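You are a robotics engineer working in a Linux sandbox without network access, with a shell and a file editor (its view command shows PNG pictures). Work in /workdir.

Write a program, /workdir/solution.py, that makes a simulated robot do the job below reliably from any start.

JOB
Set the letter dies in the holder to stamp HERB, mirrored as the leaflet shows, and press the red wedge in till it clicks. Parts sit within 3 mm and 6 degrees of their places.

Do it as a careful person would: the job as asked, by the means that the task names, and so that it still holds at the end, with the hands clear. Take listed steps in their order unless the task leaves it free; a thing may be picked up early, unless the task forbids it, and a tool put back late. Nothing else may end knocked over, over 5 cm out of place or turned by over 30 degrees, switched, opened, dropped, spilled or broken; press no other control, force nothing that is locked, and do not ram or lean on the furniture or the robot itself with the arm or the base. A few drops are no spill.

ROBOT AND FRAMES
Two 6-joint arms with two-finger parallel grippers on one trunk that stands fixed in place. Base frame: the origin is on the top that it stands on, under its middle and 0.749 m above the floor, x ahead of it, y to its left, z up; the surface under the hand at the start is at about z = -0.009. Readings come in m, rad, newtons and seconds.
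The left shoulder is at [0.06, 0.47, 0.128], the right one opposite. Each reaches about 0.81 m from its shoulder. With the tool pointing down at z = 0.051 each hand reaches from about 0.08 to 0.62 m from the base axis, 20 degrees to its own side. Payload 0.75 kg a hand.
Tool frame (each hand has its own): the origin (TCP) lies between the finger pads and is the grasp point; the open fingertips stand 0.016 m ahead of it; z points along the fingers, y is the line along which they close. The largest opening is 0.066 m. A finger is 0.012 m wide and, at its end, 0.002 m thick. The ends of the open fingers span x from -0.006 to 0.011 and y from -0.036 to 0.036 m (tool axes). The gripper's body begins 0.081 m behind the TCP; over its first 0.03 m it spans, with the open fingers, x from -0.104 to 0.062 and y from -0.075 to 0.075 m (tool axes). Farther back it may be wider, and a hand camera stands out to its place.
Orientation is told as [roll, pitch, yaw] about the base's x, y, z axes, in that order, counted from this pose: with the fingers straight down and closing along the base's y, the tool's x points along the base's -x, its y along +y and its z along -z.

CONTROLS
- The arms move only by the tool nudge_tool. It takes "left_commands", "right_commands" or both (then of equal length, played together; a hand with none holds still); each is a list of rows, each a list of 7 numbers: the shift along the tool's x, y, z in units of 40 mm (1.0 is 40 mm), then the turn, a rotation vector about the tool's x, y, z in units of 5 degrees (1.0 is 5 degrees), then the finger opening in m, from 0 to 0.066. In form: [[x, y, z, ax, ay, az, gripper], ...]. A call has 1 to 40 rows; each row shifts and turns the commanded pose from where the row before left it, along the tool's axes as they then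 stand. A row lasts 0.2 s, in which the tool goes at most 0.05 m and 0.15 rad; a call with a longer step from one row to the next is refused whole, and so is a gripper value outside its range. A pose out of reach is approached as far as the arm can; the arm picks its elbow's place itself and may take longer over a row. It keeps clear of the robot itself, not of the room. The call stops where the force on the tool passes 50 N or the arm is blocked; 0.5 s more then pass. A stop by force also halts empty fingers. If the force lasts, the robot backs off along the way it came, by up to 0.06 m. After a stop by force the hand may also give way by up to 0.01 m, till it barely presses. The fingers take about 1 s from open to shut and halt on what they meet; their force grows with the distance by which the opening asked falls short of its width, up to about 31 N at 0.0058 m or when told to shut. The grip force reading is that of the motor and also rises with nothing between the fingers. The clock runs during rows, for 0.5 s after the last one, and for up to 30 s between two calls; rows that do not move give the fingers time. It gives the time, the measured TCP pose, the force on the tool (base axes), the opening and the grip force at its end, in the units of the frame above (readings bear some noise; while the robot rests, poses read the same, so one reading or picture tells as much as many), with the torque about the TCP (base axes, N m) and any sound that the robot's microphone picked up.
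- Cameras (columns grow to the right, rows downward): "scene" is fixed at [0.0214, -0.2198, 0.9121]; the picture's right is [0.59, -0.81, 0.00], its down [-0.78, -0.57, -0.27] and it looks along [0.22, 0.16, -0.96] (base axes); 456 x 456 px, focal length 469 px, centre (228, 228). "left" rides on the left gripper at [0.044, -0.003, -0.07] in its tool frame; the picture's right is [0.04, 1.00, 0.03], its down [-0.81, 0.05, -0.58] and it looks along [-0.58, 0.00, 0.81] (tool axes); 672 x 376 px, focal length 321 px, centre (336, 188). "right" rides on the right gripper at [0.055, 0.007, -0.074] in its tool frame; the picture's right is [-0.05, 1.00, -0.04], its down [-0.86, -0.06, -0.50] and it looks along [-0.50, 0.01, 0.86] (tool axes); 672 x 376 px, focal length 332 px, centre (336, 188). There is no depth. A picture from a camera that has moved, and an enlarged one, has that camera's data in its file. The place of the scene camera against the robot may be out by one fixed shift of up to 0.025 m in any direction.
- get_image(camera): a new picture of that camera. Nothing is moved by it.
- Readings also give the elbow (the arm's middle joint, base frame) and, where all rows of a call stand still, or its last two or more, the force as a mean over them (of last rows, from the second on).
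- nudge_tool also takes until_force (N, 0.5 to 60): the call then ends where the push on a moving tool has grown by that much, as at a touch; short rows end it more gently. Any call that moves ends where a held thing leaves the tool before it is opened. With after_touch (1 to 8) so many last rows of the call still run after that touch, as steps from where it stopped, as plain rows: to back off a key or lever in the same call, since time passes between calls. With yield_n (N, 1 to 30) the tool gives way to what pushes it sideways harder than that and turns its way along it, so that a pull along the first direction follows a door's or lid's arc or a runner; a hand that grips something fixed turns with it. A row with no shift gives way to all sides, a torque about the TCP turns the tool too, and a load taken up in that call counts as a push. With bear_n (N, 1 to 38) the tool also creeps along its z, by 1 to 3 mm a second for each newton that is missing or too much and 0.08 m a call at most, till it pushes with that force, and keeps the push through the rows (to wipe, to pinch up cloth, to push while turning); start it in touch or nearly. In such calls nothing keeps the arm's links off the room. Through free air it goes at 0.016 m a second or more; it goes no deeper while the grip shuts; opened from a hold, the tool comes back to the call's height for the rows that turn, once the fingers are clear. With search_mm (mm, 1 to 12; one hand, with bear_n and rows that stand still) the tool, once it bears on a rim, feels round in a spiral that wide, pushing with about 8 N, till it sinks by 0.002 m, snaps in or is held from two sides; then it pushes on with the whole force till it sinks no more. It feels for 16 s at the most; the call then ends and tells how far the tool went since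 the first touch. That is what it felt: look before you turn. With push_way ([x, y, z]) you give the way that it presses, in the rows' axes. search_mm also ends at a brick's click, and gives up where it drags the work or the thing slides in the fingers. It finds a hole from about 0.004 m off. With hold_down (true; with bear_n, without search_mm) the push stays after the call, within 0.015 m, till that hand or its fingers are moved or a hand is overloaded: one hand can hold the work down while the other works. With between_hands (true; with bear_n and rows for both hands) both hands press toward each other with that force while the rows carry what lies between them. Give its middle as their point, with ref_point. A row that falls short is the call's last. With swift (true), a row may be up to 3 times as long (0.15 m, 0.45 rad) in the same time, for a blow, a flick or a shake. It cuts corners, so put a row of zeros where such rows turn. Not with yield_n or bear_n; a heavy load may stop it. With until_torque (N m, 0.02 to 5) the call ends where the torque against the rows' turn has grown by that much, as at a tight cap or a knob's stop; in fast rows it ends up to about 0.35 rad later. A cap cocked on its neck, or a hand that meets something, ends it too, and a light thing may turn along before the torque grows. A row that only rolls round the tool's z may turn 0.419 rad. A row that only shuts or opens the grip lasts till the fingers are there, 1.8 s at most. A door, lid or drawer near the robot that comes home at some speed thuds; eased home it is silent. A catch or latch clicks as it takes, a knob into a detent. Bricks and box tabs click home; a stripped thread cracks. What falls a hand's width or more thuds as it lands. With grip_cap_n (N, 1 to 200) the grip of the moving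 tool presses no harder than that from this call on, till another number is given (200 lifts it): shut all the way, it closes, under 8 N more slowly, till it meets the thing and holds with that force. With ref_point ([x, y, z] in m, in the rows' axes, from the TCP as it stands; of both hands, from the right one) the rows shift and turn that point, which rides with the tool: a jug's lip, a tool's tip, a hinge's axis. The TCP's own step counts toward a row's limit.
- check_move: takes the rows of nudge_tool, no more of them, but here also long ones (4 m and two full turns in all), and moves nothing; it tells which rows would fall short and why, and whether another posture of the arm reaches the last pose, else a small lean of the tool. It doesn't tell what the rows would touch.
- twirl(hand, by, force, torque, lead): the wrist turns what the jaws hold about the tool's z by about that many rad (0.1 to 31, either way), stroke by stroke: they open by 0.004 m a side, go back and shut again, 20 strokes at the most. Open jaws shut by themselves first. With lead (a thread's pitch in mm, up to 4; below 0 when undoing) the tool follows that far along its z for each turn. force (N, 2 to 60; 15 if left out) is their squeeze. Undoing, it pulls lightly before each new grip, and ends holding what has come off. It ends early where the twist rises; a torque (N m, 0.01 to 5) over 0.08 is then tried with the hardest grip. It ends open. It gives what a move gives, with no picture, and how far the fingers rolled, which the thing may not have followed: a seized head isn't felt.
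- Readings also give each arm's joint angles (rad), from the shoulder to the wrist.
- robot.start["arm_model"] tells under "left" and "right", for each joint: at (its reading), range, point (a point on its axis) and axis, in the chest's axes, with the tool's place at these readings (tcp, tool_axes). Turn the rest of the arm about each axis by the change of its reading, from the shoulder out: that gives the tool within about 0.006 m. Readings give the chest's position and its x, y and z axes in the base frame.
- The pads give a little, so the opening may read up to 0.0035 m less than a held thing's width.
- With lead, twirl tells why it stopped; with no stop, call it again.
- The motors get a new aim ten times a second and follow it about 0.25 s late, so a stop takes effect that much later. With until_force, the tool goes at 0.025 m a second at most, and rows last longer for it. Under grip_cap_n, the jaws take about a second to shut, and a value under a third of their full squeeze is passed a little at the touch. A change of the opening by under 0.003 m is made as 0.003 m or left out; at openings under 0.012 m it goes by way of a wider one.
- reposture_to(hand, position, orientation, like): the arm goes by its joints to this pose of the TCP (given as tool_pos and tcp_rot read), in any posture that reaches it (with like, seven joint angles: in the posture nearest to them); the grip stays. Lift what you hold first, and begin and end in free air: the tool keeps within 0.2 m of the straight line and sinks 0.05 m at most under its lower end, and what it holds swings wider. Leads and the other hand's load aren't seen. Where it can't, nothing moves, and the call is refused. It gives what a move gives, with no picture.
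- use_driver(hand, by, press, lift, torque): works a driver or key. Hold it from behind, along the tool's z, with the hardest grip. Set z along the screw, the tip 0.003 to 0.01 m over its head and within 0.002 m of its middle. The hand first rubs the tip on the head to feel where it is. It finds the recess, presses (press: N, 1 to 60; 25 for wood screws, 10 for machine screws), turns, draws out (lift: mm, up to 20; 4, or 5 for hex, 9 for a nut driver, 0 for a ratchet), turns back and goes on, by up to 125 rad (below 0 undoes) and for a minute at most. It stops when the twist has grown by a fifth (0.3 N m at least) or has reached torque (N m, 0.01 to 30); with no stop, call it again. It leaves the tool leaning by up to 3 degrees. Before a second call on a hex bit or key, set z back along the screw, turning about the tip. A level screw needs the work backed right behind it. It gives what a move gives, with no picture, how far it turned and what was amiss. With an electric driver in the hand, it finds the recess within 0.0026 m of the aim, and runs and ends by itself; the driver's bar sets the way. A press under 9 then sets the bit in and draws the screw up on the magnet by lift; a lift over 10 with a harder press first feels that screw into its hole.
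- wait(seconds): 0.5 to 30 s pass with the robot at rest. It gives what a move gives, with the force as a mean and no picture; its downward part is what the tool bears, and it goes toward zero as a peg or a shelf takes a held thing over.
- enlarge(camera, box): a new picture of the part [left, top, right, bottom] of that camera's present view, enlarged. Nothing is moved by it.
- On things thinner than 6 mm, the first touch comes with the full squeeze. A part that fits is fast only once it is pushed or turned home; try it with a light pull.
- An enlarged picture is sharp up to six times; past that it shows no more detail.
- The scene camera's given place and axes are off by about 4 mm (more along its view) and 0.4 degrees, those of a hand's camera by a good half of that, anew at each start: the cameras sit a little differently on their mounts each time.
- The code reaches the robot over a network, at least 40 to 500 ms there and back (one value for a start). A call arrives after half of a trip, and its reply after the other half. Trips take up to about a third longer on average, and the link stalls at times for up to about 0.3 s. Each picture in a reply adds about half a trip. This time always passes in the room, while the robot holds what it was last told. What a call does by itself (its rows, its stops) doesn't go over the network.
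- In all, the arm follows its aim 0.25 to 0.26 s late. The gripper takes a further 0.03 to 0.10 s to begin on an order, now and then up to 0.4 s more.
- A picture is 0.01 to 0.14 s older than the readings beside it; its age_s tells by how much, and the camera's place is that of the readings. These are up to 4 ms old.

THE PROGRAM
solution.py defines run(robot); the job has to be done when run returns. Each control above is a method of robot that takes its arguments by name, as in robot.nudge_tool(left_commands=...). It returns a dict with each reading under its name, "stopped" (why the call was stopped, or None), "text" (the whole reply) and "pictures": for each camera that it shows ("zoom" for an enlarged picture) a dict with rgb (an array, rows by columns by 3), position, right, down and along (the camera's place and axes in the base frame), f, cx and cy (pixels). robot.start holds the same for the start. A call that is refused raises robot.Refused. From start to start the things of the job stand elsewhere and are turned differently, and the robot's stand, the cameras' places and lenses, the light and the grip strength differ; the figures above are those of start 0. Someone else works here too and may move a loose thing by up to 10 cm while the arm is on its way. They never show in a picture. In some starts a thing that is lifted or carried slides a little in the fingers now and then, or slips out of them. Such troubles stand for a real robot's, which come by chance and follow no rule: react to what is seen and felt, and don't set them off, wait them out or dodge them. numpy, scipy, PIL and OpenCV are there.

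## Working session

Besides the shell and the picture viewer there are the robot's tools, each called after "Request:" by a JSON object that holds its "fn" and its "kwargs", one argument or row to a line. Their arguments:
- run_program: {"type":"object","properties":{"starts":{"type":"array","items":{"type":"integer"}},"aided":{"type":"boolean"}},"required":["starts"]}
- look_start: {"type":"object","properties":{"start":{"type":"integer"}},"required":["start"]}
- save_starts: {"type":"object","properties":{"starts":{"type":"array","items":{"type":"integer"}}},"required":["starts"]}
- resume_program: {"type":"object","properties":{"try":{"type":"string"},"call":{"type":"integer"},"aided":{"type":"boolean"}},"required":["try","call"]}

Start 0 reads:
time_s: 0.0
left_tool_pos: [0.3469, 0.0554, 0.2028]
left_tcp_rot: [0.021, 0.016, -0.009]
left_ft_force: [-0.4, 0.9, 0.2]
left_ft_torque: [0.01, 0.03, 0.01]
left_grip_width: 0.0659
left_grip_force: 0.1
left_joint angles: [0.965, 0.581, 0.0, 0.799, 0.002, 1.785, 0.955]
left_elbow: [0.1821, 0.294, 0.3459]
right_tool_pos: [0.3833, -0.2828, 0.2296]
right_tcp_rot: [-0.011, 0.017, 0.002]
right_ft_force: [-0.9, -0.3, 0.1]
right_ft_torque: [0.01, 0.01, 0.01]
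right_grip_width: 0.0659
right_grip_force: 0.1
right_joint angles: [0.525, 0.061, 0.0, 1.491, 0.0, 1.609, 0.522]
right_elbow: [0.127, -0.4312, 0.4241]
chest position: [0.0001, 0.0, 0.1279]
chest axes: [[1.0, -0.0002, 0.0], [0.0002, 1.0, 0.0], [0.0, 0.0, 1.0]]
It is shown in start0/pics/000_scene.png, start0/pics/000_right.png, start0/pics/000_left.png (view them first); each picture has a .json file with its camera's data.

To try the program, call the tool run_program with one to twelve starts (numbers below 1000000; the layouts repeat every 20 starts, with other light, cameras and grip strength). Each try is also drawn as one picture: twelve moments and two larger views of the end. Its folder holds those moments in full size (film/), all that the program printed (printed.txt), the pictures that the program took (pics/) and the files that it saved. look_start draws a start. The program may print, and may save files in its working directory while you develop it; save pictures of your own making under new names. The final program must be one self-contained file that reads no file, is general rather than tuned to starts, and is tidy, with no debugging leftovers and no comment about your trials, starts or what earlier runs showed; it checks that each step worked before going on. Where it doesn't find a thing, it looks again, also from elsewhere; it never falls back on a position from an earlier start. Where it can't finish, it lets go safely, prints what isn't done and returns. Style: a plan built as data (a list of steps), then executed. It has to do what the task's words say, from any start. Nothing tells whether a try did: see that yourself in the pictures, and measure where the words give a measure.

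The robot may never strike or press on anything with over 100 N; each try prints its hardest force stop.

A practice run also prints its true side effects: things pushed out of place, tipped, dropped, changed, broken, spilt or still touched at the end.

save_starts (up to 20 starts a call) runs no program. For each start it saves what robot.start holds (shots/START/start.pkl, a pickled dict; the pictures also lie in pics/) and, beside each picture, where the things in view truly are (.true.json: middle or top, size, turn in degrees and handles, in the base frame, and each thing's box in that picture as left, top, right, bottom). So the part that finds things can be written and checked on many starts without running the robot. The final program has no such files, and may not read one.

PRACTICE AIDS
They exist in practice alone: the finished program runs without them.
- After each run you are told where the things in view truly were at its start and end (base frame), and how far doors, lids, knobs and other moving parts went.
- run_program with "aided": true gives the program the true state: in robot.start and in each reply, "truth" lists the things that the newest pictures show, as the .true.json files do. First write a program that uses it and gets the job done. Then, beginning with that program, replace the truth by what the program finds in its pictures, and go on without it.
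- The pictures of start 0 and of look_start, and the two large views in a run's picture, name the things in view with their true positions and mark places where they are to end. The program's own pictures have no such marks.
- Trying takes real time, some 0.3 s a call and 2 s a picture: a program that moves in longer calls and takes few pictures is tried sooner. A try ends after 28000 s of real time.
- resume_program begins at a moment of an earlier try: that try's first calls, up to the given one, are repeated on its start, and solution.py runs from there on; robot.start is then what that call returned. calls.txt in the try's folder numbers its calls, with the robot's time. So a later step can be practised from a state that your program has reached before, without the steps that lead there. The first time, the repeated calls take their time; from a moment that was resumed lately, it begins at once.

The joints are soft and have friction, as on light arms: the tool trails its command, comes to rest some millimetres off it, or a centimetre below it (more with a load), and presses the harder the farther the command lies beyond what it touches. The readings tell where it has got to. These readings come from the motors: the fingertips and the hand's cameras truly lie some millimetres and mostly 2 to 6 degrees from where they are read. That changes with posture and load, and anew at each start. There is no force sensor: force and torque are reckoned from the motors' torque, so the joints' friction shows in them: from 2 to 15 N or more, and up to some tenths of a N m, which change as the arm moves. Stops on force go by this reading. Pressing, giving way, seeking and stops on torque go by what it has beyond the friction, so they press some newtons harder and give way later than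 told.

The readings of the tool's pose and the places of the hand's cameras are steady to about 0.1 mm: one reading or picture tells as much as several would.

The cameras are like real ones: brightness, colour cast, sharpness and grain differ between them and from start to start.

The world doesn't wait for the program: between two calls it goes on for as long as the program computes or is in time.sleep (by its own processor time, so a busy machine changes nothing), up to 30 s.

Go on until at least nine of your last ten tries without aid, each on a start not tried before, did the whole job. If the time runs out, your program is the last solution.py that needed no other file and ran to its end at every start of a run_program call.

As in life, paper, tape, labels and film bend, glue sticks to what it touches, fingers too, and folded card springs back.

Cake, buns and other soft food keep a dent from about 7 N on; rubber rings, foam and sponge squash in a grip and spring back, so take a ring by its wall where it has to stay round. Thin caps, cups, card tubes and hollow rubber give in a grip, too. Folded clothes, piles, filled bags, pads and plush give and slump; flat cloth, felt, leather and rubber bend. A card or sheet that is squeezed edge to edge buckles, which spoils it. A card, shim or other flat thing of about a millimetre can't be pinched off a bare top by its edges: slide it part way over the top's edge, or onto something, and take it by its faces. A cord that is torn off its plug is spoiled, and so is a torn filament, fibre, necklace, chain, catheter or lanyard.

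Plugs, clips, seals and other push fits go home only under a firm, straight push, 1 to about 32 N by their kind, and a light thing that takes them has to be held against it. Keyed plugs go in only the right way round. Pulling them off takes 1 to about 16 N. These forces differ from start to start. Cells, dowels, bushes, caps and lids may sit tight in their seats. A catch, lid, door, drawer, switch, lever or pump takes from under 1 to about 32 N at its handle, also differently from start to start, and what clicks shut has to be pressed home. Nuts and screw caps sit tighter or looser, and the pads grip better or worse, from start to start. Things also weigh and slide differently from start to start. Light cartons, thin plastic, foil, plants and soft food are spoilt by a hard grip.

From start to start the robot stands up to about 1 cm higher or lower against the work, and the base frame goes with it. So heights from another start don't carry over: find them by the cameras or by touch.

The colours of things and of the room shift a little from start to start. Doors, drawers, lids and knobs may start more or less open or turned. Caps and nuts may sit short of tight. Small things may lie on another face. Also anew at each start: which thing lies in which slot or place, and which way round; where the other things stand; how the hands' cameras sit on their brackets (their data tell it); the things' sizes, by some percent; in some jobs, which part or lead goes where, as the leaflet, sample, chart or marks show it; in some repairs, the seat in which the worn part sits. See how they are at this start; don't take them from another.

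```bash
cd /workdir && ls -laR . | head -50 && cat start0/pics/*.json
```

```text
.:
total 16
drwxr-xr-x  4 agent agent 4096 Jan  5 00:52 .
drwxr-xr-x 22 root  root  4096 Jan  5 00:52 ..
drwxr-xr-x  2 agent agent 4096 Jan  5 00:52 pics
drwxr-xr-x  3 agent agent 4096 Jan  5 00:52 start0

./pics:
total 8
drwxr-xr-x 2 agent agent 4096 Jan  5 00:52 .
drwxr-xr-x 4 agent agent 4096 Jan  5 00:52 ..

./start0:
total 12
drwxr-xr-x 3 agent agent 4096 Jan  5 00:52 .
drwxr-xr-x 4 agent agent 4096 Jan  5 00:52 ..
drwxr-xr-x 2 agent agent 4096 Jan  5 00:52 pics

./start0/pics:
total 1132
drwxr-xr-x 2 agent agent   4096 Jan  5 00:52 .
drwxr-xr-x 3 agent agent   4096 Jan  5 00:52 ..
-rw-r--r-- 1 agent agent    199 Jan  1  1970 000_left.json
-rw-r--r-- 1 agent agent 385398 Jan  1  1970 000_left.png
-rw-r--r-- 1 agent agent    199 Jan  1  1970 000_right.json
-rw-r--r-- 1 agent agent 393390 Jan  1  1970 000_right.png
-rw-r--r-- 1 agent agent    199 Jan  1  1970 000_scene.json
-rw-r--r-- 1 agent agent 351996 Jan  1  1970 000_scene.png
{"position": [0.3056, 0.0516, 0.2739], "right": [-0.0275, 0.9996, -0.0063], "down": [0.8203, 0.0263, 0.5713], "along": [0.5713, 0.0105, -0.8207], "f": 321.4, "cx": 336.0, "cy": 188.0, "age_s": 0.044}{"position": [0.3298, -0.2752, 0.304], "right": [0.0456, 0.9987, 0.0245], "down": [0.8715, -0.0517, 0.4875], "along": [0.4881, -0.0008, -0.8728], "f": 332.3, "cx": 336.0, "cy": 188.0, "age_s": 0.046}{"position": [0.0214, -0.2198, 0.9121], "right": [0.5902, -0.8073, 0.0], "down": [-0.7767, -0.5678, -0.2726], "along": [0.2201, 0.1609, -0.9621], "f": 469.1, "cx": 228.0, "cy": 228.0, "age_s": 0.033}
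```

View /workdir/start0/pics/000_scene.png

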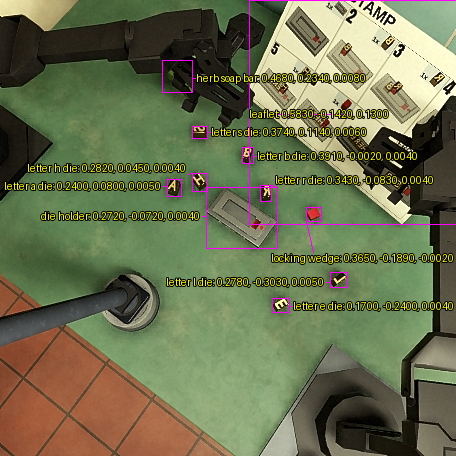

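View /workdir/start0/pics/000_right.png

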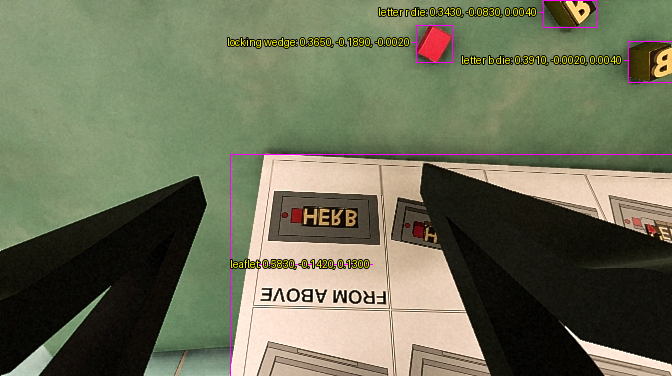

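View /workdir/start0/pics/000_left.png

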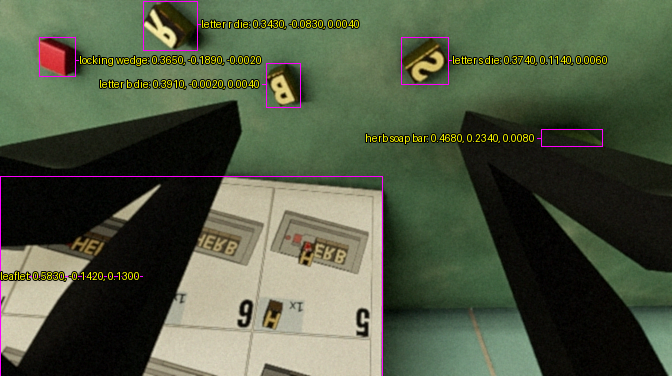

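Request:
{"fn": "save_starts", "kwargs": {
  "starts": [0,1,2,3,4,5,6,7,8,9,10,11,12,13,14,15,16,17,18,19]
}}

```text
shots/0: start.pkl, pics/000_scene.true.json, pics/000_right.true.json, pics/000_left.true.json
shots/1: start.pkl, pics/000_scene.true.json, pics/000_right.true.json, pics/000_left.true.json
shots/2: start.pkl, pics/000_scene.true.json, pics/000_right.true.json, pics/000_left.true.json
shots/3: start.pkl, pics/000_scene.true.json, pics/000_right.true.json, pics/000_left.true.json
shots/4: start.pkl, pics/000_scene.true.json, pics/000_right.true.json, pics/000_left.true.json
shots/5: start.pkl, pics/000_scene.true.json, pics/000_right.true.json, pics/000_left.true.json
shots/6: start.pkl, pics/000_scene.true.json, pics/000_right.true.json, pics/000_left.true.json
shots/7: start.pkl, pics/000_scene.true.json, pics/000_right.true.json, pics/000_left.true.json
shots/8: start.pkl, pics/000_scene.true.json, pics/000_right.true.json, pics/000_left.true.json
shots/9: start.pkl, pics/000_scene.true.json, pics/000_right.true.json, pics/000_left.true.json
shots/10: start.pkl, pics/000_scene.true.json, pics/000_right.true.json, pics/000_left.true.json
shots/11: start.pkl, pics/000_scene.true.json, pics/000_right.true.json, pics/000_left.true.json
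shots/12: start.pkl, pics/000_scene.true.json, pics/000_right.true.json, pics/000_left.true.json
shots/13: start.pkl, pics/000_scene.true.json, pics/000_right.true.json, pics/000_left.true.json
shots/14: start.pkl, pics/000_scene.true.json, pics/000_right.true.json, pics/000_left.true.json
shots/15: start.pkl, pics/000_scene.true.json, pics/000_right.true.json, pics/000_left.true.json
shots/16: start.pkl, pics/000_scene.true.json, pics/000_right.true.json, pics/000_left.true.json
shots/17: start.pkl, pics/000_scene.true.json, pics/000_right.true.json, pics/000_left.true.json
shots/18: start.pkl, pics/000_scene.true.json, pics/000_right.true.json, pics/000_left.true.json
shots/19: start.pkl, pics/000_scene.true.json, pics/000_right.true.json, pics/000_left.true.json
```

Request:
{"fn": "look_start", "kwargs": {
  "start": 1
}}

```text
time_s: 0.0
left_tool_pos: [0.3829, 0.1649, 0.2056]
left_tcp_rot: [0.015, 0.018, -0.005]
left_ft_force: [0.7, -0.6, 0.1]
left_ft_torque: [0.0, 0.02, 0.02]
left_grip_width: 0.066
left_grip_force: 0.0
left_joint angles: [0.757, 0.314, 0.0, 1.222, 0.0, 1.63, 0.75]
left_elbow: [0.169, 0.367, 0.395]
right_tool_pos: [0.3329, -0.1107, 0.2054]
right_tcp_rot: [-0.016, 0.014, -0.002]
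right_ft_force: [0.3, 0.9, -0.4]
right_ft_torque: [0.02, -0.02, 0.0]
right_grip_width: 0.066
right_grip_force: 0.2
right_joint angles: [0.92, 0.339, 0.0, 1.185, 0.002, 1.639, 0.922]
right_elbow: [0.1542, -0.3461, 0.391]
chest position: [0.0001, 0.0001, 0.1281]
chest axes: [[1.0, 0.0, 0.0], [0.0, 1.0, 0.0], [0.0, 0.0, 1.0]]
pictures: runs/002_start1/pics/000_scene.png, runs/002_start1/pics/000_right.png, runs/002_start1/pics/000_left.png
```

```bash
cd /workdir && cat shots/0/pics/000_scene.true.json; echo; python3 -c "
import pickle
d=pickle.load(open('shots/0/start.pkl','rb'))
for k,v in d.items():
    if k=='pictures':
        for c,p in v.items(): print(c,{a:(b if a!='rgb' else b.shape) for a,b in p.items()})
    else: print(k,repr(v))
"; nproc; free -g; python3 -c "import cv2,scipy,numpy;print(cv2.__version__,scipy.__version__,numpy.__version__)"; pip list 2>/dev/null
```

```text
{"time_s": 0.0, "things": [{"name": "letter b die", "centre": [0.391, -0.002, 0.004], "size": [0.016, 0.026, 0.026], "yaw": 110.0, "tilt": 0, "foot_top_z": [-0.009, 0.018], "box": [242, 147, 253, 163]}, {"name": "letter r die", "centre": [0.343, -0.083, 0.004], "size": [0.017, 0.026, 0.026], "yaw": -47.0, "tilt": 0, "foot_top_z": [-0.009, 0.018], "box": [260, 185, 271, 201]}, {"name": "letter e die", "centre": [0.17, -0.24, 0.004], "size": [0.015, 0.026, 0.026], "yaw": 66.0, "tilt": 0, "foot_top_z": [-0.009, 0.018], "box": [272, 298, 289, 312]}, {"name": "letter h die", "centre": [0.282, 0.045, 0.004], "size": [0.018, 0.026, 0.026], "yaw": 161.0, "tilt": 0, "foot_top_z": [-0.009, 0.018], "box": [192, 173, 207, 191]}, {"name": "locking wedge", "centre": [0.365, -0.189, -0.002], "size": [0.013, 0.019, 0.023], "yaw": -29.0, "tilt": 90, "foot_top_z": [-0.009, 0.004], "box": [306, 207, 321, 221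]}, {"name": "letter s die", "centre": [0.374, 0.114, 0.006], "size": [0.016, 0.029, 0.029], "yaw": 35.0, "tilt": 0, "foot_top_z": [-0.009, 0.021], "box": [192, 126, 207, 138]}, {"name": "letter a die", "centre": [0.24, 0.08, 0.005], "size": [0.02, 0.027, 0.027], "yaw": -71.0, "tilt": 0, "foot_top_z": [-0.009, 0.018], "box": [167, 179, 181, 196]}, {"name": "die holder", "centre": [0.272, -0.072, 0.004], "size": [0.132, 0.068, 0.026], "yaw": -89.0, "tilt": 0, "foot_top_z": [-0.009, 0.017], "box": [206, 187, 277, 248]}, {"name": "letter l die", "centre": [0.278, -0.303, 0.005], "size": [0.014, 0.027, 0.027], "yaw": -108.0, "tilt": 0, "foot_top_z": [-0.009, 0.018], "box": [330, 272, 347, 287]}, {"name": "leaflet", "centre": [0.583, -0.142, 0.13], "size": [0.441, 0.202, 0.278], "yaw": -97.0, "tilt": 0, "foot_top_z": [-0.009, 0.269], "box": [249, 0, 456, 224]}, {"name": "herb soap bar", "centre": [0.468, 0.234, 0.008], "size": [0.083, 0.053, 0.034], "yaw": -91.0, "tilt": 0, "foot_top_z": [-0.009, 0.025], "box": [162, 60, 192, 92]}]}
stopped None
text 'time_s: 0.0\nleft_tool_pos: [0.3469, 0.0554, 0.2028]\nleft_tcp_rot: [0.021, 0.016, -0.009]\nleft_ft_force: [-0.4, 0.9, 0.2]\nleft_ft_torque: [0.01, 0.03, 0.01]\nleft_grip_width: 0.0659\nleft_grip_force: 0.1\nleft_joint angles: [0.965, 0.581, 0.0, 0.799, 0.002, 1.785, 0.955]\nleft_elbow: [0.1821, 0.294, 0.3459]\nright_tool_pos: [0.3833, -0.2828, 0.2296]\nright_tcp_rot: [-0.011, 0.017, 0.002]\nright_ft_force: [-0.9, -0.3, 0.1]\nright_ft_torque: [0.01, 0.01, 0.01]\nright_grip_width: 0.0659\nright_grip_force: 0.1\nright_joint angles: [0.525, 0.061, 0.0, 1.491, 0.0, 1.609, 0.522]\nright_elbow: [0.127, -0.4312, 0.4241]\nchest position: [0.0001, 0.0, 0.1279]\nchest axes: [[1.0, -0.0002, 0.0], [0.0002, 1.0, 0.0], [0.0, 0.0, 1.0]]'
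time_s 0.0
left_tool_pos [0.3469, 0.0554, 0.2028]
left_tcp_rot [0.021, 0.016, -0.009]
left_ft_force [-0.4, 0.9, 0.2]
left_ft_torque [0.01, 0.03, 0.01]
left_grip_width 0.0659
left_grip_force 0.1
left_joint angles [0.965, 0.581, 0.0, 0.799, 0.002, 1.785, 0.955]
left_elbow [0.1821, 0.294, 0.3459]
right_tool_pos [0.3833, -0.2828, 0.2296]
right_tcp_rot [-0.011, 0.017, 0.002]
right_ft_force [-0.9, -0.3, 0.1]
right_ft_torque [0.01, 0.01, 0.01]
right_grip_width 0.0659
right_grip_force 0.1
right_joint angles [0.525, 0.061, 0.0, 1.491, 0.0, 1.609, 0.522]
right_elbow [0.127, -0.4312, 0.4241]
chest position [0.0001, 0.0, 0.1279]
chest axes [[1.0, -0.0002, 0.0], [0.0002, 1.0, 0.0], [0.0, 0.0, 1.0]]
scene {'position': array([ 0.0214, -0.2198,  0.9121]), 'right': array([ 0.5902, -0.8073,  0.    ]), 'down': array([-0.7767, -0.5678, -0.2726]), 'along': array([ 0.2201,  0.1609, -0.9621]), 'f': 469.1, 'cx': 228.0, 'cy': 228.0, 'age_s': 0.033, 'rgb': (456, 456, 3)}
right {'position': array([ 0.3298, -0.2752,  0.304 ]), 'right': array([0.0456, 0.9987, 0.0245]), 'down': array([ 0.8715, -0.0517,  0.4875]), 'along': array([ 4.881e-01, -8.000e-04, -8.728e-01]), 'f': 332.3, 'cx': 336.0, 'cy': 188.0, 'age_s': 0.046, 'rgb': (376, 672, 3)}
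left {'position': array([0.3056, 0.0516, 0.2739]), 'right': array([-0.0275,  0.9996, -0.0063]), 'down': array([0.8203, 0.0263, 0.5713]), 'along': array([ 0.5713,  0.0105, -0.8207]), 'f': 321.4, 'cx': 336.0, 'cy': 188.0, 'age_s': 0.044, 'rgb': (376, 672, 3)}
arm_model {'left': {'at': [0.96482, 0.58172, 0.0, 0.79988, 0.00175, 1.78565, 0.95557], 'range': [[-3.05433, 3.05433], [-1.81514, 1.22173], [0.0, 0.0], [0.03491, 3.10669], [-3.05433, 3.05433], [-1.8326, 2.19911], [-3.05433, 3.05433]], 'point': [[0.06, 0.47, -0.048], [0.06, 0.47, 0.0], [0.06, 0.47, 0.0], [0.1822, 0.2936, 0.218], [0.2941, 0.1321, 0.2555], [0.35, 0.0514, 0.2743], [0.3483, 0.0535, 0.1696]], 'axis': [[0.0, 0.0, -1.0], [0.822, 0.5695, 0.0], [0.0, 0.0, 0.0], [0.822, 0.5695, 0.0], [-0.5594, 0.8073, -0.188], [0.8222, 0.5693, -0.0017], [0.0161, -0.0203, 0.9997]], 'slides': [False, False, False, False, False, False, False], 'tcp': [0.3469, 0.0555, 0.0747], 'tool_axes': [[-0.9998, 0.0087, 0.0155], [0.009, 0.9998, 0.0202], [-0.0153, 0.0203, -0.9997]]}, 'right': {'at': [0.52517, 0.06126, 0.0, 1.49121, 0.00035, 1.60902, 0.52185], 'range': [[-3.05433, 3.05433], [-1.81514, 1.22173], [0.0, 0.0], [0.03491, 3.10669], [-3.05433, 3.05433], [-1.8326, 2.19911], [-3.05433, 3.05433]], 'point': [[0.06, -0.47, -0.048], [0.06, -0.47, 0.0], [0.06, -0.47, 0.0], [0.1273, -0.431, 0.2958], [0.3004, -0.3307, 0.2995], [0.3869, -0.2806, 0.3013], [0.3851, -0.2816, 0.1966]], 'axis': [[0.0, 0.0, 1.0], [-0.5013, 0.8653, 0.0], [0.0, 0.0, 0.0], [-0.5013, 0.8653, 0.0], [0.8651, 0.5012, 0.0182], [-0.5013, 0.8653, 0.0004], [-0.0174, -0.0097, -0.9998]], 'slides': [False, False, False, False, False, False, False], 'tcp': [0.3835, -0.2825, 0.1016], 'tool_axes': [[-0.9999, -0.0024, 0.0166], [-0.0026, 1.0, -0.0096], [-0.0166, -0.0097, -0.9998]]}}
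2
               total        used        free      shared  buff/cache   available
Mem:               3           0           3           0           0           3
Swap:              0           0           0
4.12.0 1.16.1 2.3.5
```

```bash
cd /workdir && python3 -c "
import pickle,numpy as np
from PIL import Image
for g in range(0,20,6):
    ims=[pickle.load(open(f'shots/{i}/start.pkl','rb'))['pictures']['scene']['rgb'] for i in range(g,min(g+6,20))]
    while len(ims)<6: ims.append(ims[0]*0)
    print([i.shape for i in ims])
    Image.fromarray(np.vstack([np.hstack(ims[:3]),np.hstack(ims[3:])])).save(f'pics/m{g}.png')
"
```

```text
[(456, 456, 3), (456, 456, 3), (456, 456, 3), (456, 456, 3), (456, 456, 3), (456, 456, 3)]
[(456, 456, 3), (456, 456, 3), (456, 456, 3), (456, 456, 3), (456, 456, 3), (456, 456, 3)]
[(456, 456, 3), (456, 456, 3), (456, 456, 3), (456, 456, 3), (456, 456, 3), (456, 456, 3)]
[(456, 456, 3), (456, 456, 3), (456, 456, 3), (456, 456, 3), (456, 456, 3), (456, 456, 3)]
```

View /workdir/pics/m0.png

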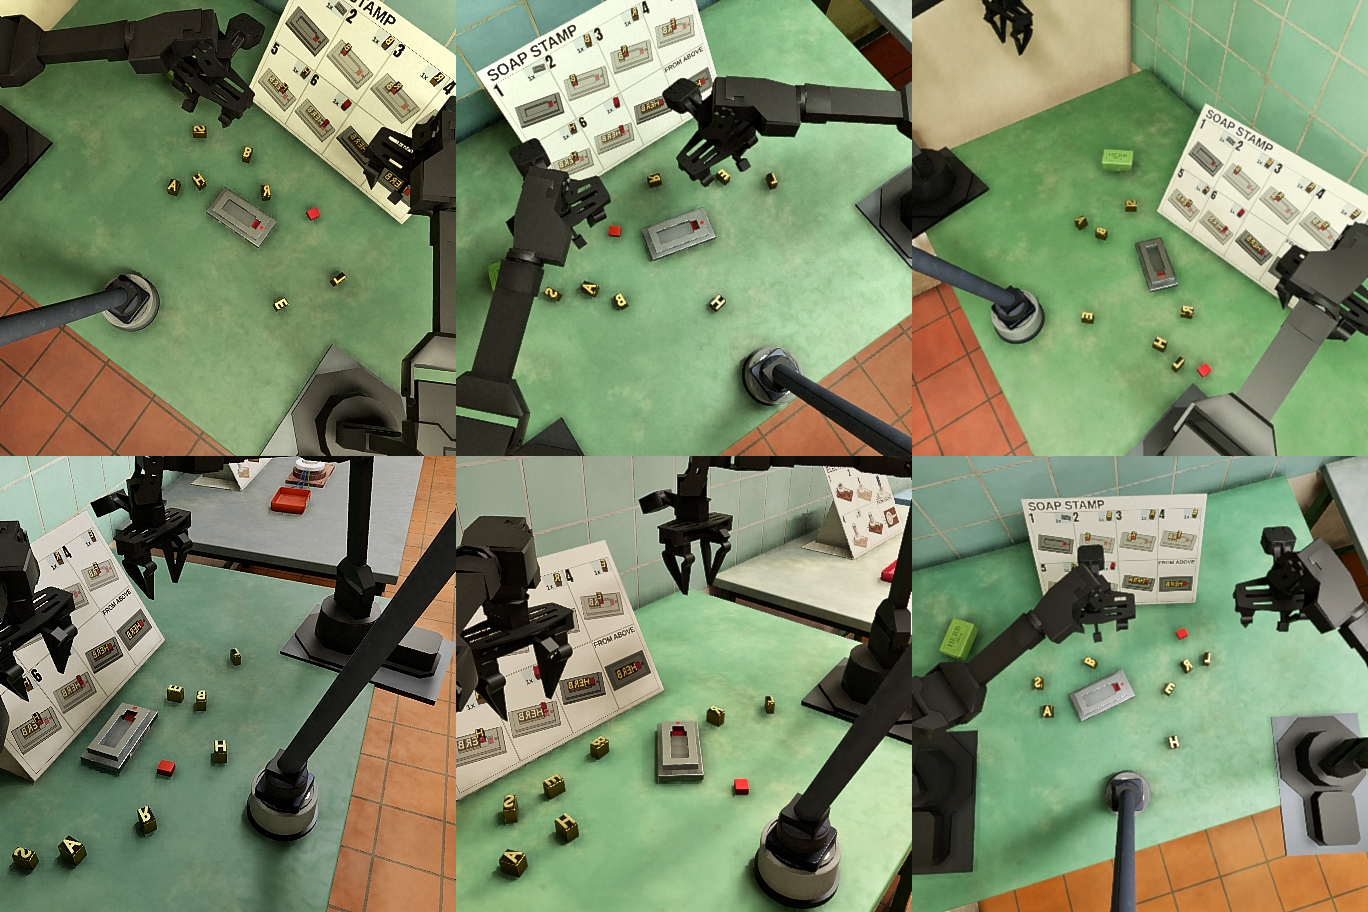

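View /workdir/pics/m6.png

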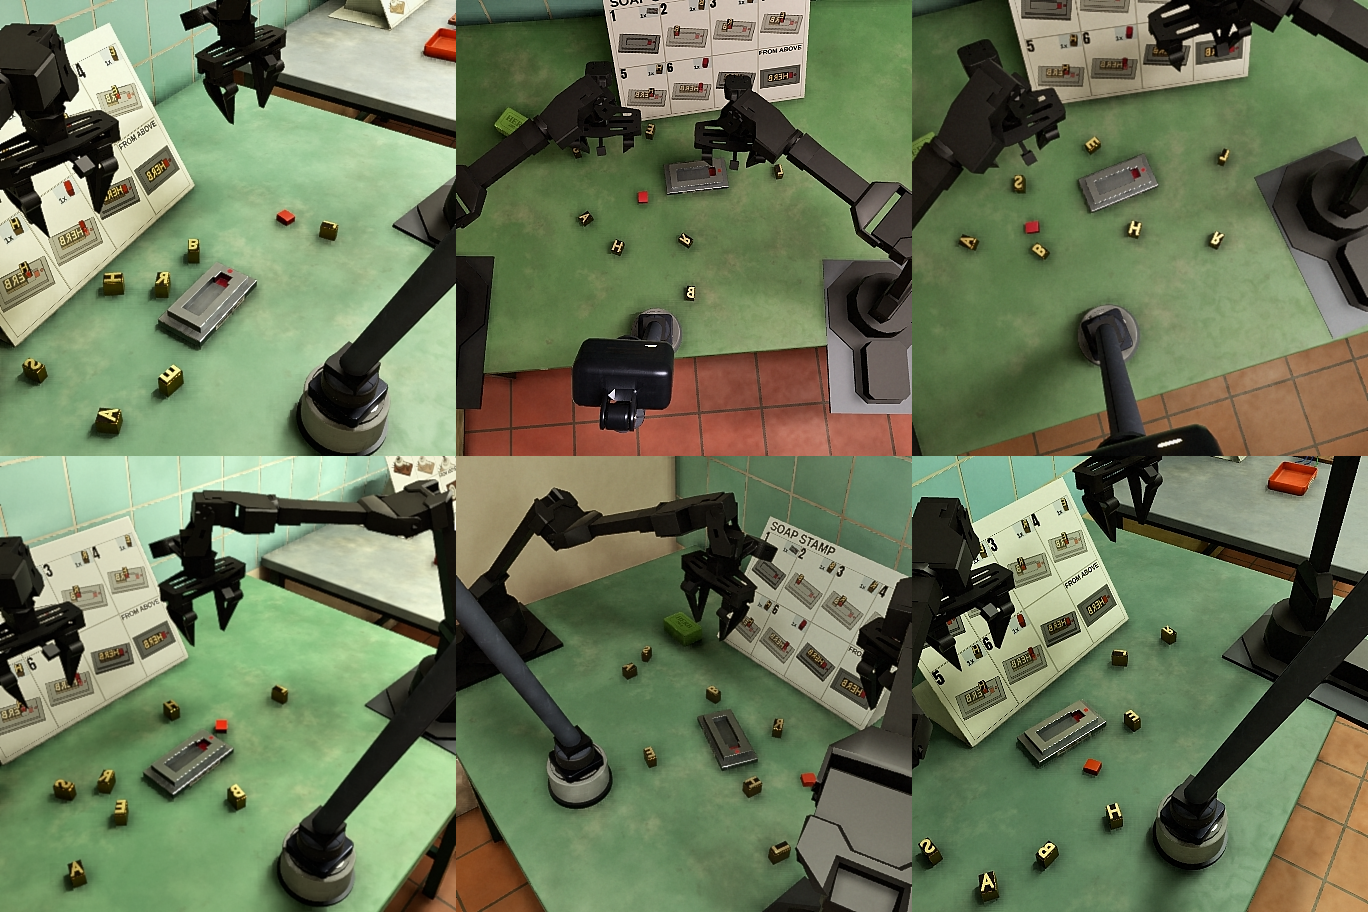

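View /workdir/pics/m12.png

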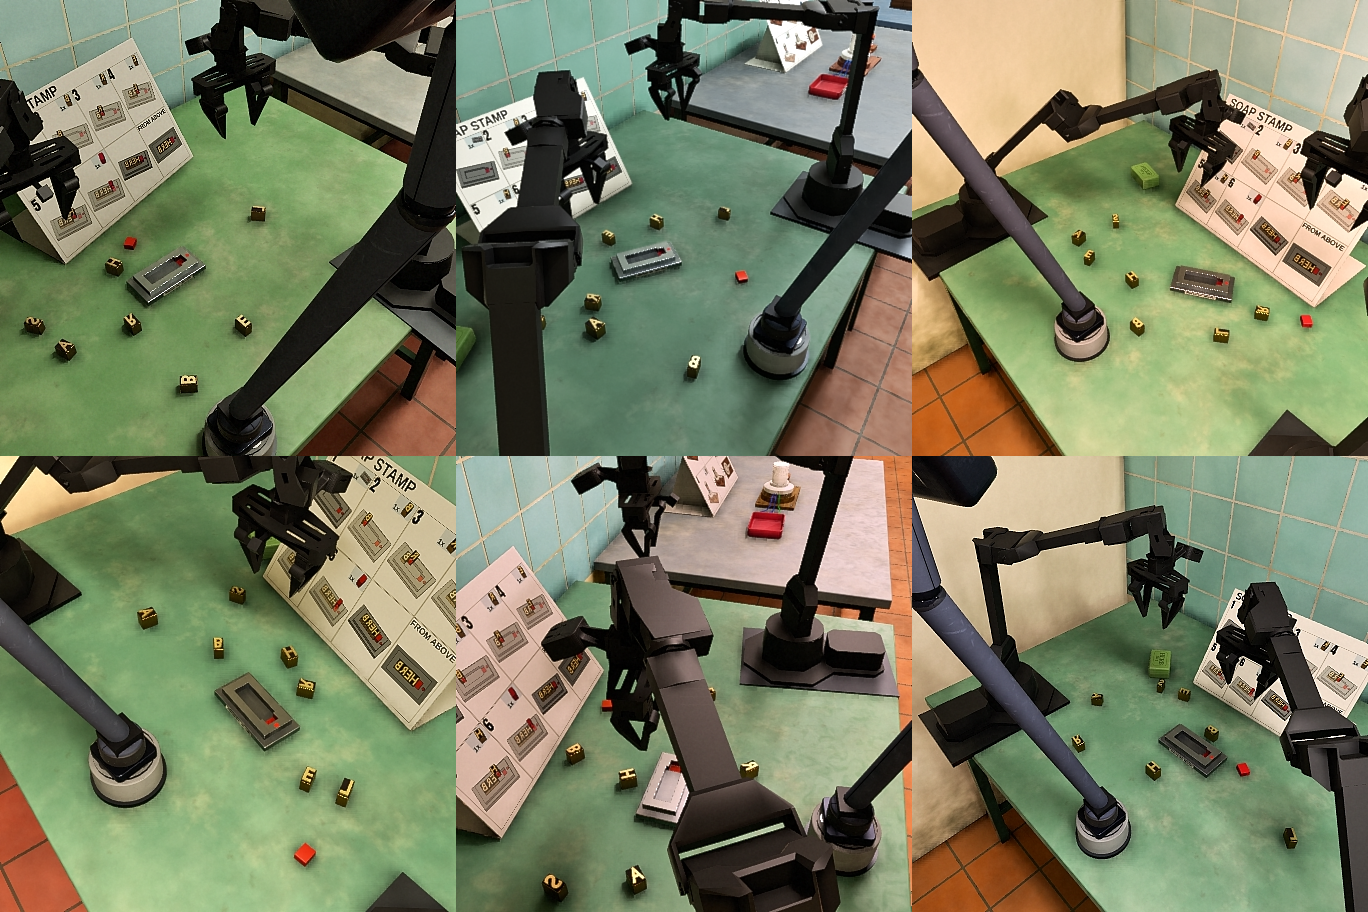

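```bash
cd /workdir && python3 -c "
import json,pickle
for i in range(20):
    d=pickle.load(open(f'shots/{i}/start.pkl','rb'))
    print('---',i,d['left_tool_pos'],d['right_tool_pos'],d['scene']['position'],d['scene']['f'],d['left']['f'],d['right']['f'])
    seen={}
    for c in ['scene','left','right']:
        for t in json.load(open(f'shots/{i}/pics/000_{c}.true.json'))['things']:
            seen.setdefault(t['name'],(t,[]))[1].append(c[0])
    for n in sorted(seen):
        t,c=seen[n]; print(f'{n:16s}',t['centre'],t['size'],t['yaw'],t['tilt'],t['foot_top_z'],''.join(c),{k:v for k,v in t.items() if k not in ('name','centre','size','yaw','tilt','foot_top_z','box')} or '')
"
```

```text
Traceback (most recent call last):
  File "<string>", line 5, in <module>
    print('---',i,d['left_tool_pos'],d['right_tool_pos'],d['scene']['position'],d['scene']['f'],d['left']['f'],d['right']['f'])
                                                         ~^^^^^^^^^
KeyError: 'scene'
```

```bash
cd /workdir && python3 -c "
import json,pickle
for i in range(20):
    d=pickle.load(open(f'shots/{i}/start.pkl','rb')); P=d['pictures']
    print('---',i,d['left_tool_pos'],d['right_tool_pos'],P['scene']['position'],P['scene']['f'],P['left']['f'],P['right']['f'])
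    seen={}
    for c in ['scene','left','right']:
        for t in json.load(open(f'shots/{i}/pics/000_{c}.true.json'))['things']:
            seen.setdefault(t['name'],(t,[]))[1].append(c[0])
    for n in sorted(seen):
        t,c=seen[n]; 
        if 'soap' in n: continue
        print(n.replace('letter ',''),*[int(round(x*1000)) for x in t['centre']],'|',*[int(round(x*1000)) for x in t['size']],'|',int(t['yaw']),t['tilt'],{k:v for k,v in t.items() if k not in ('name','centre','size','yaw','tilt','foot_top_z','box')} or '',end='; ')
    print()
"
```

```text
--- 0 [0.3469, 0.0554, 0.2028] [0.3833, -0.2828, 0.2296] [ 0.0214 -0.2198  0.9121] 469.1 321.4 332.3
die holder 272 -72 4 | 132 68 26 | -89 0 ; leaflet 583 -142 130 | 441 202 278 | -97 0 ; a die 240 80 5 | 20 27 27 | -71 0 ; b die 391 -2 4 | 16 26 26 | 110 0 ; e die 170 -240 4 | 15 26 26 | 66 0 ; h die 282 45 4 | 18 26 26 | 161 0 ; l die 278 -303 5 | 14 27 27 | -108 0 ; r die 343 -83 4 | 17 26 26 | -47 0 ; s die 374 114 6 | 16 29 29 | 35 0 ; locking wedge 365 -189 -2 | 13 19 23 | -29 90 ; 
--- 1 [0.3829, 0.1649, 0.2056] [0.3329, -0.1107, 0.2054] [0.0589 0.1365 0.9587] 493.7 316.9 323.8
die holder 332 -20 5 | 138 71 27 | -105 0 ; leaflet 639 -77 128 | 431 198 273 | -90 0 ; a die 339 191 7 | 22 30 30 | -56 0 ; b die 282 154 6 | 17 28 28 | -93 0 ; e die 379 -171 6 | 16 28 28 | -81 0 ; h die 168 1 6 | 19 28 28 | -169 0 ; l die 311 -249 6 | 14 28 28 | -108 0 ; r die 459 -47 6 | 18 28 28 | 162 0 ; s die 373 256 6 | 16 29 29 | 117 0 ; locking wedge 414 84 -1 | 14 20 24 | -132 90 ; 
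--- 2 [0.3956, 0.4688, 0.2746] [0.2899, -0.4515, 0.2815] [-0.0957 -0.4446  0.9111] 445.4 349.8 328.5
die holder 316 -116 3 | 135 70 26 | -120 0 ; leaflet 541 -213 123 | 421 193 266 | -87 0 ; b die 279 38 4 | 17 27 27 | 26 0 ; e die 108 -107 4 | 15 27 27 | 38 0 ; h die 177 -261 4 | 19 27 27 | 17 0 ; l die 173 -317 4 | 14 27 27 | -88 0 ; r die 274 -253 4 | 18 27 27 | 34 0 ; locking wedge 204 -363 -3 | 13 19 24 | -9 90 ; 
--- 3 [0.3339, 0.1129, 0.2075] [0.3148, -0.1592, 0.2301] [-0.1382  0.4615  0.6521] 511.6 329.2 347.3
die holder 310 1 7 | 144 74 28 | -82 0 ; leaflet 487 -57 128 | 427 196 270 | -85 0 ; a die 228 216 8 | 22 30 30 | -93 0 ; b die 230 -141 7 | 18 29 29 | -151 0 ; e die 283 -133 7 | 16 29 29 | 101 0 ; h die 136 -47 7 | 20 29 29 | 32 0 ; l die 238 -292 6 | 14 27 27 | -131 0 ; r die 166 123 7 | 19 29 29 | 57 0 ; s die 278 257 7 | 15 28 28 | 102 0 ; locking wedge 200 23 0 | 14 21 25 | 13 90 ; 
--- 4 [0.3277, 0.1304, 0.2047] [0.3374, -0.2465, 0.2419] [-0.1421  0.4615  0.5599] 532.8 355.5 339.4
die holder 268 -103 4 | 140 72 27 | -51 0 ; leaflet 537 -40 128 | 435 200 275 | -98 0 ; a die 299 216 4 | 20 27 27 | -71 0 ; b die 375 -24 4 | 17 28 28 | 1 0 ; e die 365 86 4 | 16 28 28 | -9 0 ; h die 287 133 4 | 20 28 28 | 82 0 ; l die 208 -311 3 | 13 26 26 | -140 0 ; r die 269 -216 4 | 18 28 28 | -92 0 ; s die 379 156 6 | 16 30 30 | 49 0 ; locking wedge 138 -91 -3 | 14 20 25 | -53 90 ; 
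--- 5 [0.3494, 0.0439, 0.2092] [0.3183, -0.2719, 0.2835] [ 0.0466 -0.0172  0.9796] 401.1 305.1 313.9
die holder 240 54 11 | 147 76 28 | -67 0 ; leaflet 569 -2 120 | 391 180 247 | -90 0 ; a die 204 186 11 | 21 29 29 | -91 0 ; b die 323 80 11 | 18 29 29 | 152 0 ; e die 246 -115 11 | 17 29 29 | 54 0 ; h die 115 -116 11 | 21 29 29 | -79 0 ; l die 320 -213 11 | 15 29 29 | -99 0 ; r die 303 -160 11 | 19 29 29 | -59 0 ; s die 276 209 11 | 16 29 29 | 88 0 ; locking wedge 391 -155 4 | 15 21 26 | 115 90 ; 
--- 6 [0.3252, 0.1368, 0.2081] [0.366, -0.1997, 0.2084] [-0.2007  0.3785  0.6199] 593.2 320.0 308.2
die holder 251 -13 7 | 145 75 28 | -79 0 ; leaflet 533 41 133 | 444 204 281 | -75 0 ; a die 190 208 6 | 19 26 26 | -51 0 ; b die 347 -69 8 | 18 29 29 | 47 0 ; e die 181 118 8 | 17 29 29 | -175 0 ; h die 375 67 8 | 20 29 29 | 141 0 ; l die 228 -263 7 | 14 27 27 | -69 0 ; r die 322 15 8 | 19 29 29 | -137 0 ; s die 318 233 6 | 14 26 26 | 108 0 ; locking wedge 306 -245 0 | 14 21 25 | 177 90 ; 
--- 7 [0.3399, 0.0934, 0.2111] [0.3193, -0.1494, 0.2117] [-0.1529 -0.0779  1.3322] 626.4 330.7 350.9
die holder 359 -82 11 | 141 73 27 | -83 0 ; leaflet 623 -110 133 | 430 197 272 | -81 0 ; a die 254 163 10 | 19 26 26 | -140 0 ; b die 87 -72 11 | 17 28 28 | -94 0 ; e die 466 24 11 | 16 28 28 | -105 0 ; h die 187 88 11 | 20 28 28 | 71 0 ; l die 370 -270 11 | 14 28 28 | -79 0 ; r die 205 -60 11 | 19 28 28 | 146 0 ; s die 418 193 11 | 15 28 28 | 107 0 ; locking wedge 307 37 4 | 14 20 25 | -177 90 ; 
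--- 8 [0.287, 0.0096, 0.2102] [0.3079, -0.2824, 0.2666] [-0.0405 -0.0437  0.9491] 535.0 348.5 340.3
die holder 254 -121 11 | 135 69 26 | -90 0 ; leaflet 504 -259 130 | 419 192 265 | -103 0 ; a die 251 173 11 | 20 27 27 | -42 0 ; b die 186 57 11 | 17 27 27 | 121 0 ; e die 339 -104 11 | 15 27 27 | 18 0 ; h die 157 -115 11 | 19 27 27 | 52 0 ; l die 223 -323 11 | 13 26 26 | -136 0 ; r die 82 -244 11 | 18 27 27 | 41 0 ; s die 320 49 12 | 16 29 29 | 70 0 ; locking wedge 235 57 4 | 13 19 24 | 75 90 ; 
--- 9 [0.3777, 0.1776, 0.2101] [0.3356, -0.1024, 0.2098] [-0.2476  0.419   0.6659] 544.7 352.3 324.2
die holder 283 -8 9 | 146 75 28 | -86 0 ; leaflet 621 10 137 | 448 205 283 | -86 0 ; a die 223 249 8 | 19 26 26 | -109 0 ; b die 167 -7 10 | 18 29 29 | -101 0 ; e die 268 143 10 | 17 29 29 | -131 0 ; h die 408 -70 10 | 20 29 29 | -97 0 ; l die 297 -256 10 | 15 30 30 | -85 0 ; r die 339 123 10 | 19 29 29 | -144 0 ; s die 370 183 10 | 16 30 30 | 121 0 ; locking wedge 313 -112 3 | 14 21 26 | 135 90 ; 
--- 10 [0.2872, -0.0059, 0.2021] [0.2887, -0.3646, 0.2611] [-0.2288 -0.561   0.7388] 546.8 344.7 371.1
die holder 262 -84 3 | 134 69 26 | -111 0 ; leaflet 562 -24 117 | 400 183 253 | -88 0 ; a die 229 185 3 | 19 26 26 | -90 0 ; b die 318 19 4 | 16 27 27 | -172 0 ; e die 122 -36 4 | 15 27 27 | -15 0 ; h die 219 -197 4 | 19 27 27 | -99 0 ; l die 164 -314 5 | 15 30 30 | -101 0 ; r die 353 -127 4 | 18 27 27 | -52 0 ; s die 290 210 3 | 14 26 26 | 121 0 ; locking wedge 309 -244 -3 | 13 19 23 | -32 90 ; 
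--- 11 [0.3489, 0.0461, 0.2056] [0.2869, -0.2081, 0.3112] [-0.2006  0.3646  0.7054] 545.1 341.5 308.2
die holder 281 -26 6 | 137 71 26 | -102 0 ; leaflet 482 -124 130 | 433 198 273 | -89 0 ; a die 168 236 7 | 21 28 28 | -124 0 ; b die 138 155 7 | 17 27 27 | -179 0 ; e die 198 -115 7 | 16 27 27 | -102 0 ; h die 103 50 7 | 19 27 27 | -124 0 ; l die 317 -226 8 | 15 30 30 | -61 0 ; r die 283 -342 7 | 18 27 27 | 78 0 ; s die 272 253 8 | 16 29 29 | 83 0 ; locking wedge 191 -2 0 | 14 20 24 | 17 90 ; 
--- 12 [0.3374, 0.1046, 0.2578] [0.3564, -0.2815, 0.2529] [-0.275   0.2352  0.7632] 539.3 339.2 298.3
die holder 333 -95 10 | 136 70 26 | -87 0 ; leaflet 638 -129 129 | 418 192 264 | -72 0 ; a die 298 129 10 | 19 26 26 | -68 0 ; b die 118 7 10 | 17 27 27 | 145 0 ; e die 150 -132 10 | 16 27 27 | 94 0 ; h die 409 -27 10 | 19 27 27 | 116 0 ; l die 350 -338 12 | 15 30 30 | -45 0 ; r die 272 15 10 | 18 27 27 | 93 0 ; s die 375 149 11 | 15 28 28 | 128 0 ; locking wedge 450 -86 4 | 13 19 24 | -49 90 ; 
--- 13 [0.348, 0.0505, 0.2039] [0.3881, -0.2938, 0.2368] [-0.1419  0.5243  0.655 ] 479.0 355.5 324.7
die holder 317 -67 5 | 133 68 26 | -127 0 ; leaflet 638 -112 116 | 395 181 249 | -98 0 ; a die 289 128 6 | 21 29 29 | -96 0 ; b die 100 106 5 | 16 27 27 | -166 0 ; e die 427 -82 5 | 15 27 27 | -95 0 ; h die 369 -184 5 | 19 27 27 | -92 0 ; l die 254 -293 5 | 14 27 27 | -82 0 ; r die 333 82 5 | 18 27 27 | -70 0 ; s die 388 172 5 | 15 27 27 | 116 0 ; locking wedge 128 -130 -2 | 13 19 23 | 135 90 ; 
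--- 14 [0.3505, 0.0332, 0.2092] [0.3056, -0.2864, 0.321] [-0.2811 -0.4751  0.7312] 446.6 352.4 354.3
die holder 279 -74 10 | 134 69 26 | -58 0 ; leaflet 525 -65 137 | 443 203 280 | -95 0 ; a die 167 228 12 | 22 29 29 | -76 0 ; b die 91 -62 10 | 16 27 27 | 1 0 ; e die 143 157 10 | 15 27 27 | 112 0 ; h die 170 38 10 | 19 27 27 | 172 0 ; l die 198 -191 11 | 15 29 29 | -142 0 ; r die 304 -213 10 | 18 27 27 | -147 0 ; s die 276 216 11 | 15 27 27 | 143 0 ; locking wedge 358 -285 4 | 13 19 23 | 44 90 ; 
--- 15 [0.2867, -0.0021, 0.2036] [0.4167, -0.4125, 0.2562] [-0.221  -0.4389  0.7768] 626.4 357.3 362.0
die holder 212 -48 5 | 133 68 26 | -98 0 ; leaflet 493 -52 122 | 411 188 260 | -102 0 ; a die 212 222 6 | 21 29 29 | -105 0 ; b die 255 86 5 | 16 27 27 | 139 0 ; e die 177 -188 5 | 15 27 27 | 111 0 ; h die 327 -9 5 | 19 27 27 | -20 0 ; l die 199 -238 7 | 15 30 30 | -68 0 ; r die 298 -74 5 | 17 27 27 | -150 0 ; s die 367 157 5 | 14 27 27 | 22 0 ; locking wedge 93 -260 -2 | 13 19 23 | 5 90 ; 
--- 16 [0.2871, 0.017, 0.2307] [0.3517, -0.3646, 0.2935] [0.1936 0.4799 0.6729] 514.3 325.4 369.7
die holder 272 -68 9 | 138 71 27 | -99 0 ; leaflet 585 -168 132 | 431 198 272 | -97 0 ; a die 295 104 10 | 20 27 27 | -143 0 ; b die 448 -117 10 | 17 28 28 | -43 0 ; e die 263 -231 10 | 16 28 28 | -4 0 ; h die 344 -73 10 | 19 28 28 | -66 0 ; l die 229 -305 10 | 14 27 27 | -60 0 ; r die 142 -117 10 | 18 28 28 | 127 0 ; s die 404 131 11 | 16 30 30 | 67 0 ; locking wedge 423 -257 3 | 14 20 24 | -170 90 ; 
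--- 17 [0.3042, 0.182, 0.2911] [0.3496, -0.0351, 0.2045] [-0.2484 -0.3748  0.7418] 417.0 296.8 341.9
die holder 286 27 6 | 149 77 29 | -88 0 ; leaflet 568 4 115 | 393 180 248 | -89 0 ; a die 223 313 5 | 21 28 28 | -142 0 ; b die 355 27 6 | 18 30 30 | 3 0 ; e die 409 170 6 | 17 30 30 | 21 0 ; h die 171 39 6 | 21 30 30 | 0 0 ; l die 258 -256 6 | 15 29 29 | -40 0 ; r die 94 217 6 | 20 30 30 | 172 0 ; s die 388 239 5 | 15 28 28 | 115 0 ; locking wedge 328 -91 -1 | 15 21 26 | -119 90 ; 
--- 18 [0.3122, 0.166, 0.2521] [0.3269, -0.1279, 0.2083] [ 0.2038 -0.6088  0.659 ] 488.9 348.5 307.8
die holder 335 53 8 | 143 73 28 | -92 0 ; leaflet 607 -36 131 | 434 199 274 | -84 0 ; a die 273 240 9 | 21 29 29 | -133 0 ; b die 435 74 8 | 18 29 29 | -83 0 ; e die 258 194 8 | 16 29 29 | 55 0 ; h die 330 183 8 | 20 29 29 | -111 0 ; l die 352 -215 9 | 15 29 29 | -56 0 ; r die 302 -127 8 | 19 29 29 | -108 0 ; s die 373 316 9 | 16 30 30 | 81 0 ; locking wedge 417 -209 1 | 14 20 25 | 18 90 ; 
--- 19 [0.3758, 0.1812, 0.21] [0.3182, -0.1505, 0.2106] [-0.5139 -0.5559  0.803 ] 626.4 324.5 350.5
die holder 281 -47 10 | 130 67 25 | -84 0 ; leaflet 596 -32 141 | 455 208 287 | -102 0 ; a die 250 175 11 | 20 27 27 | -148 0 ; b die 410 102 10 | 16 26 26 | -136 0 ; e die 235 124 10 | 15 26 26 | 77 0 ; h die 163 -82 10 | 18 26 26 | -164 0 ; l die 223 -187 11 | 14 28 28 | -50 0 ; r die 410 -43 10 | 17 26 26 | -46 0 ; s die 402 196 11 | 15 28 28 | 128 0 ; locking wedge 386 -13 4 | 13 19 23 | -127 90 ; 
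```

```bash
cd /workdir && cat > solution.py <<'E'
def run(robot):
    for box in ([20,0,270,250],[30,60,130,160],[110,20,210,120],[170,0,270,100],[90,100,190,200],[175,190,265,280],[140,210,180,250]):
        r=robot.enlarge(camera="scene",box=box)
        print(r['text'], {k:(v.shape if k=='rgb' else v) for k,v in r['pictures']['zoom'].items()})
E
```

```text
(no output)
```

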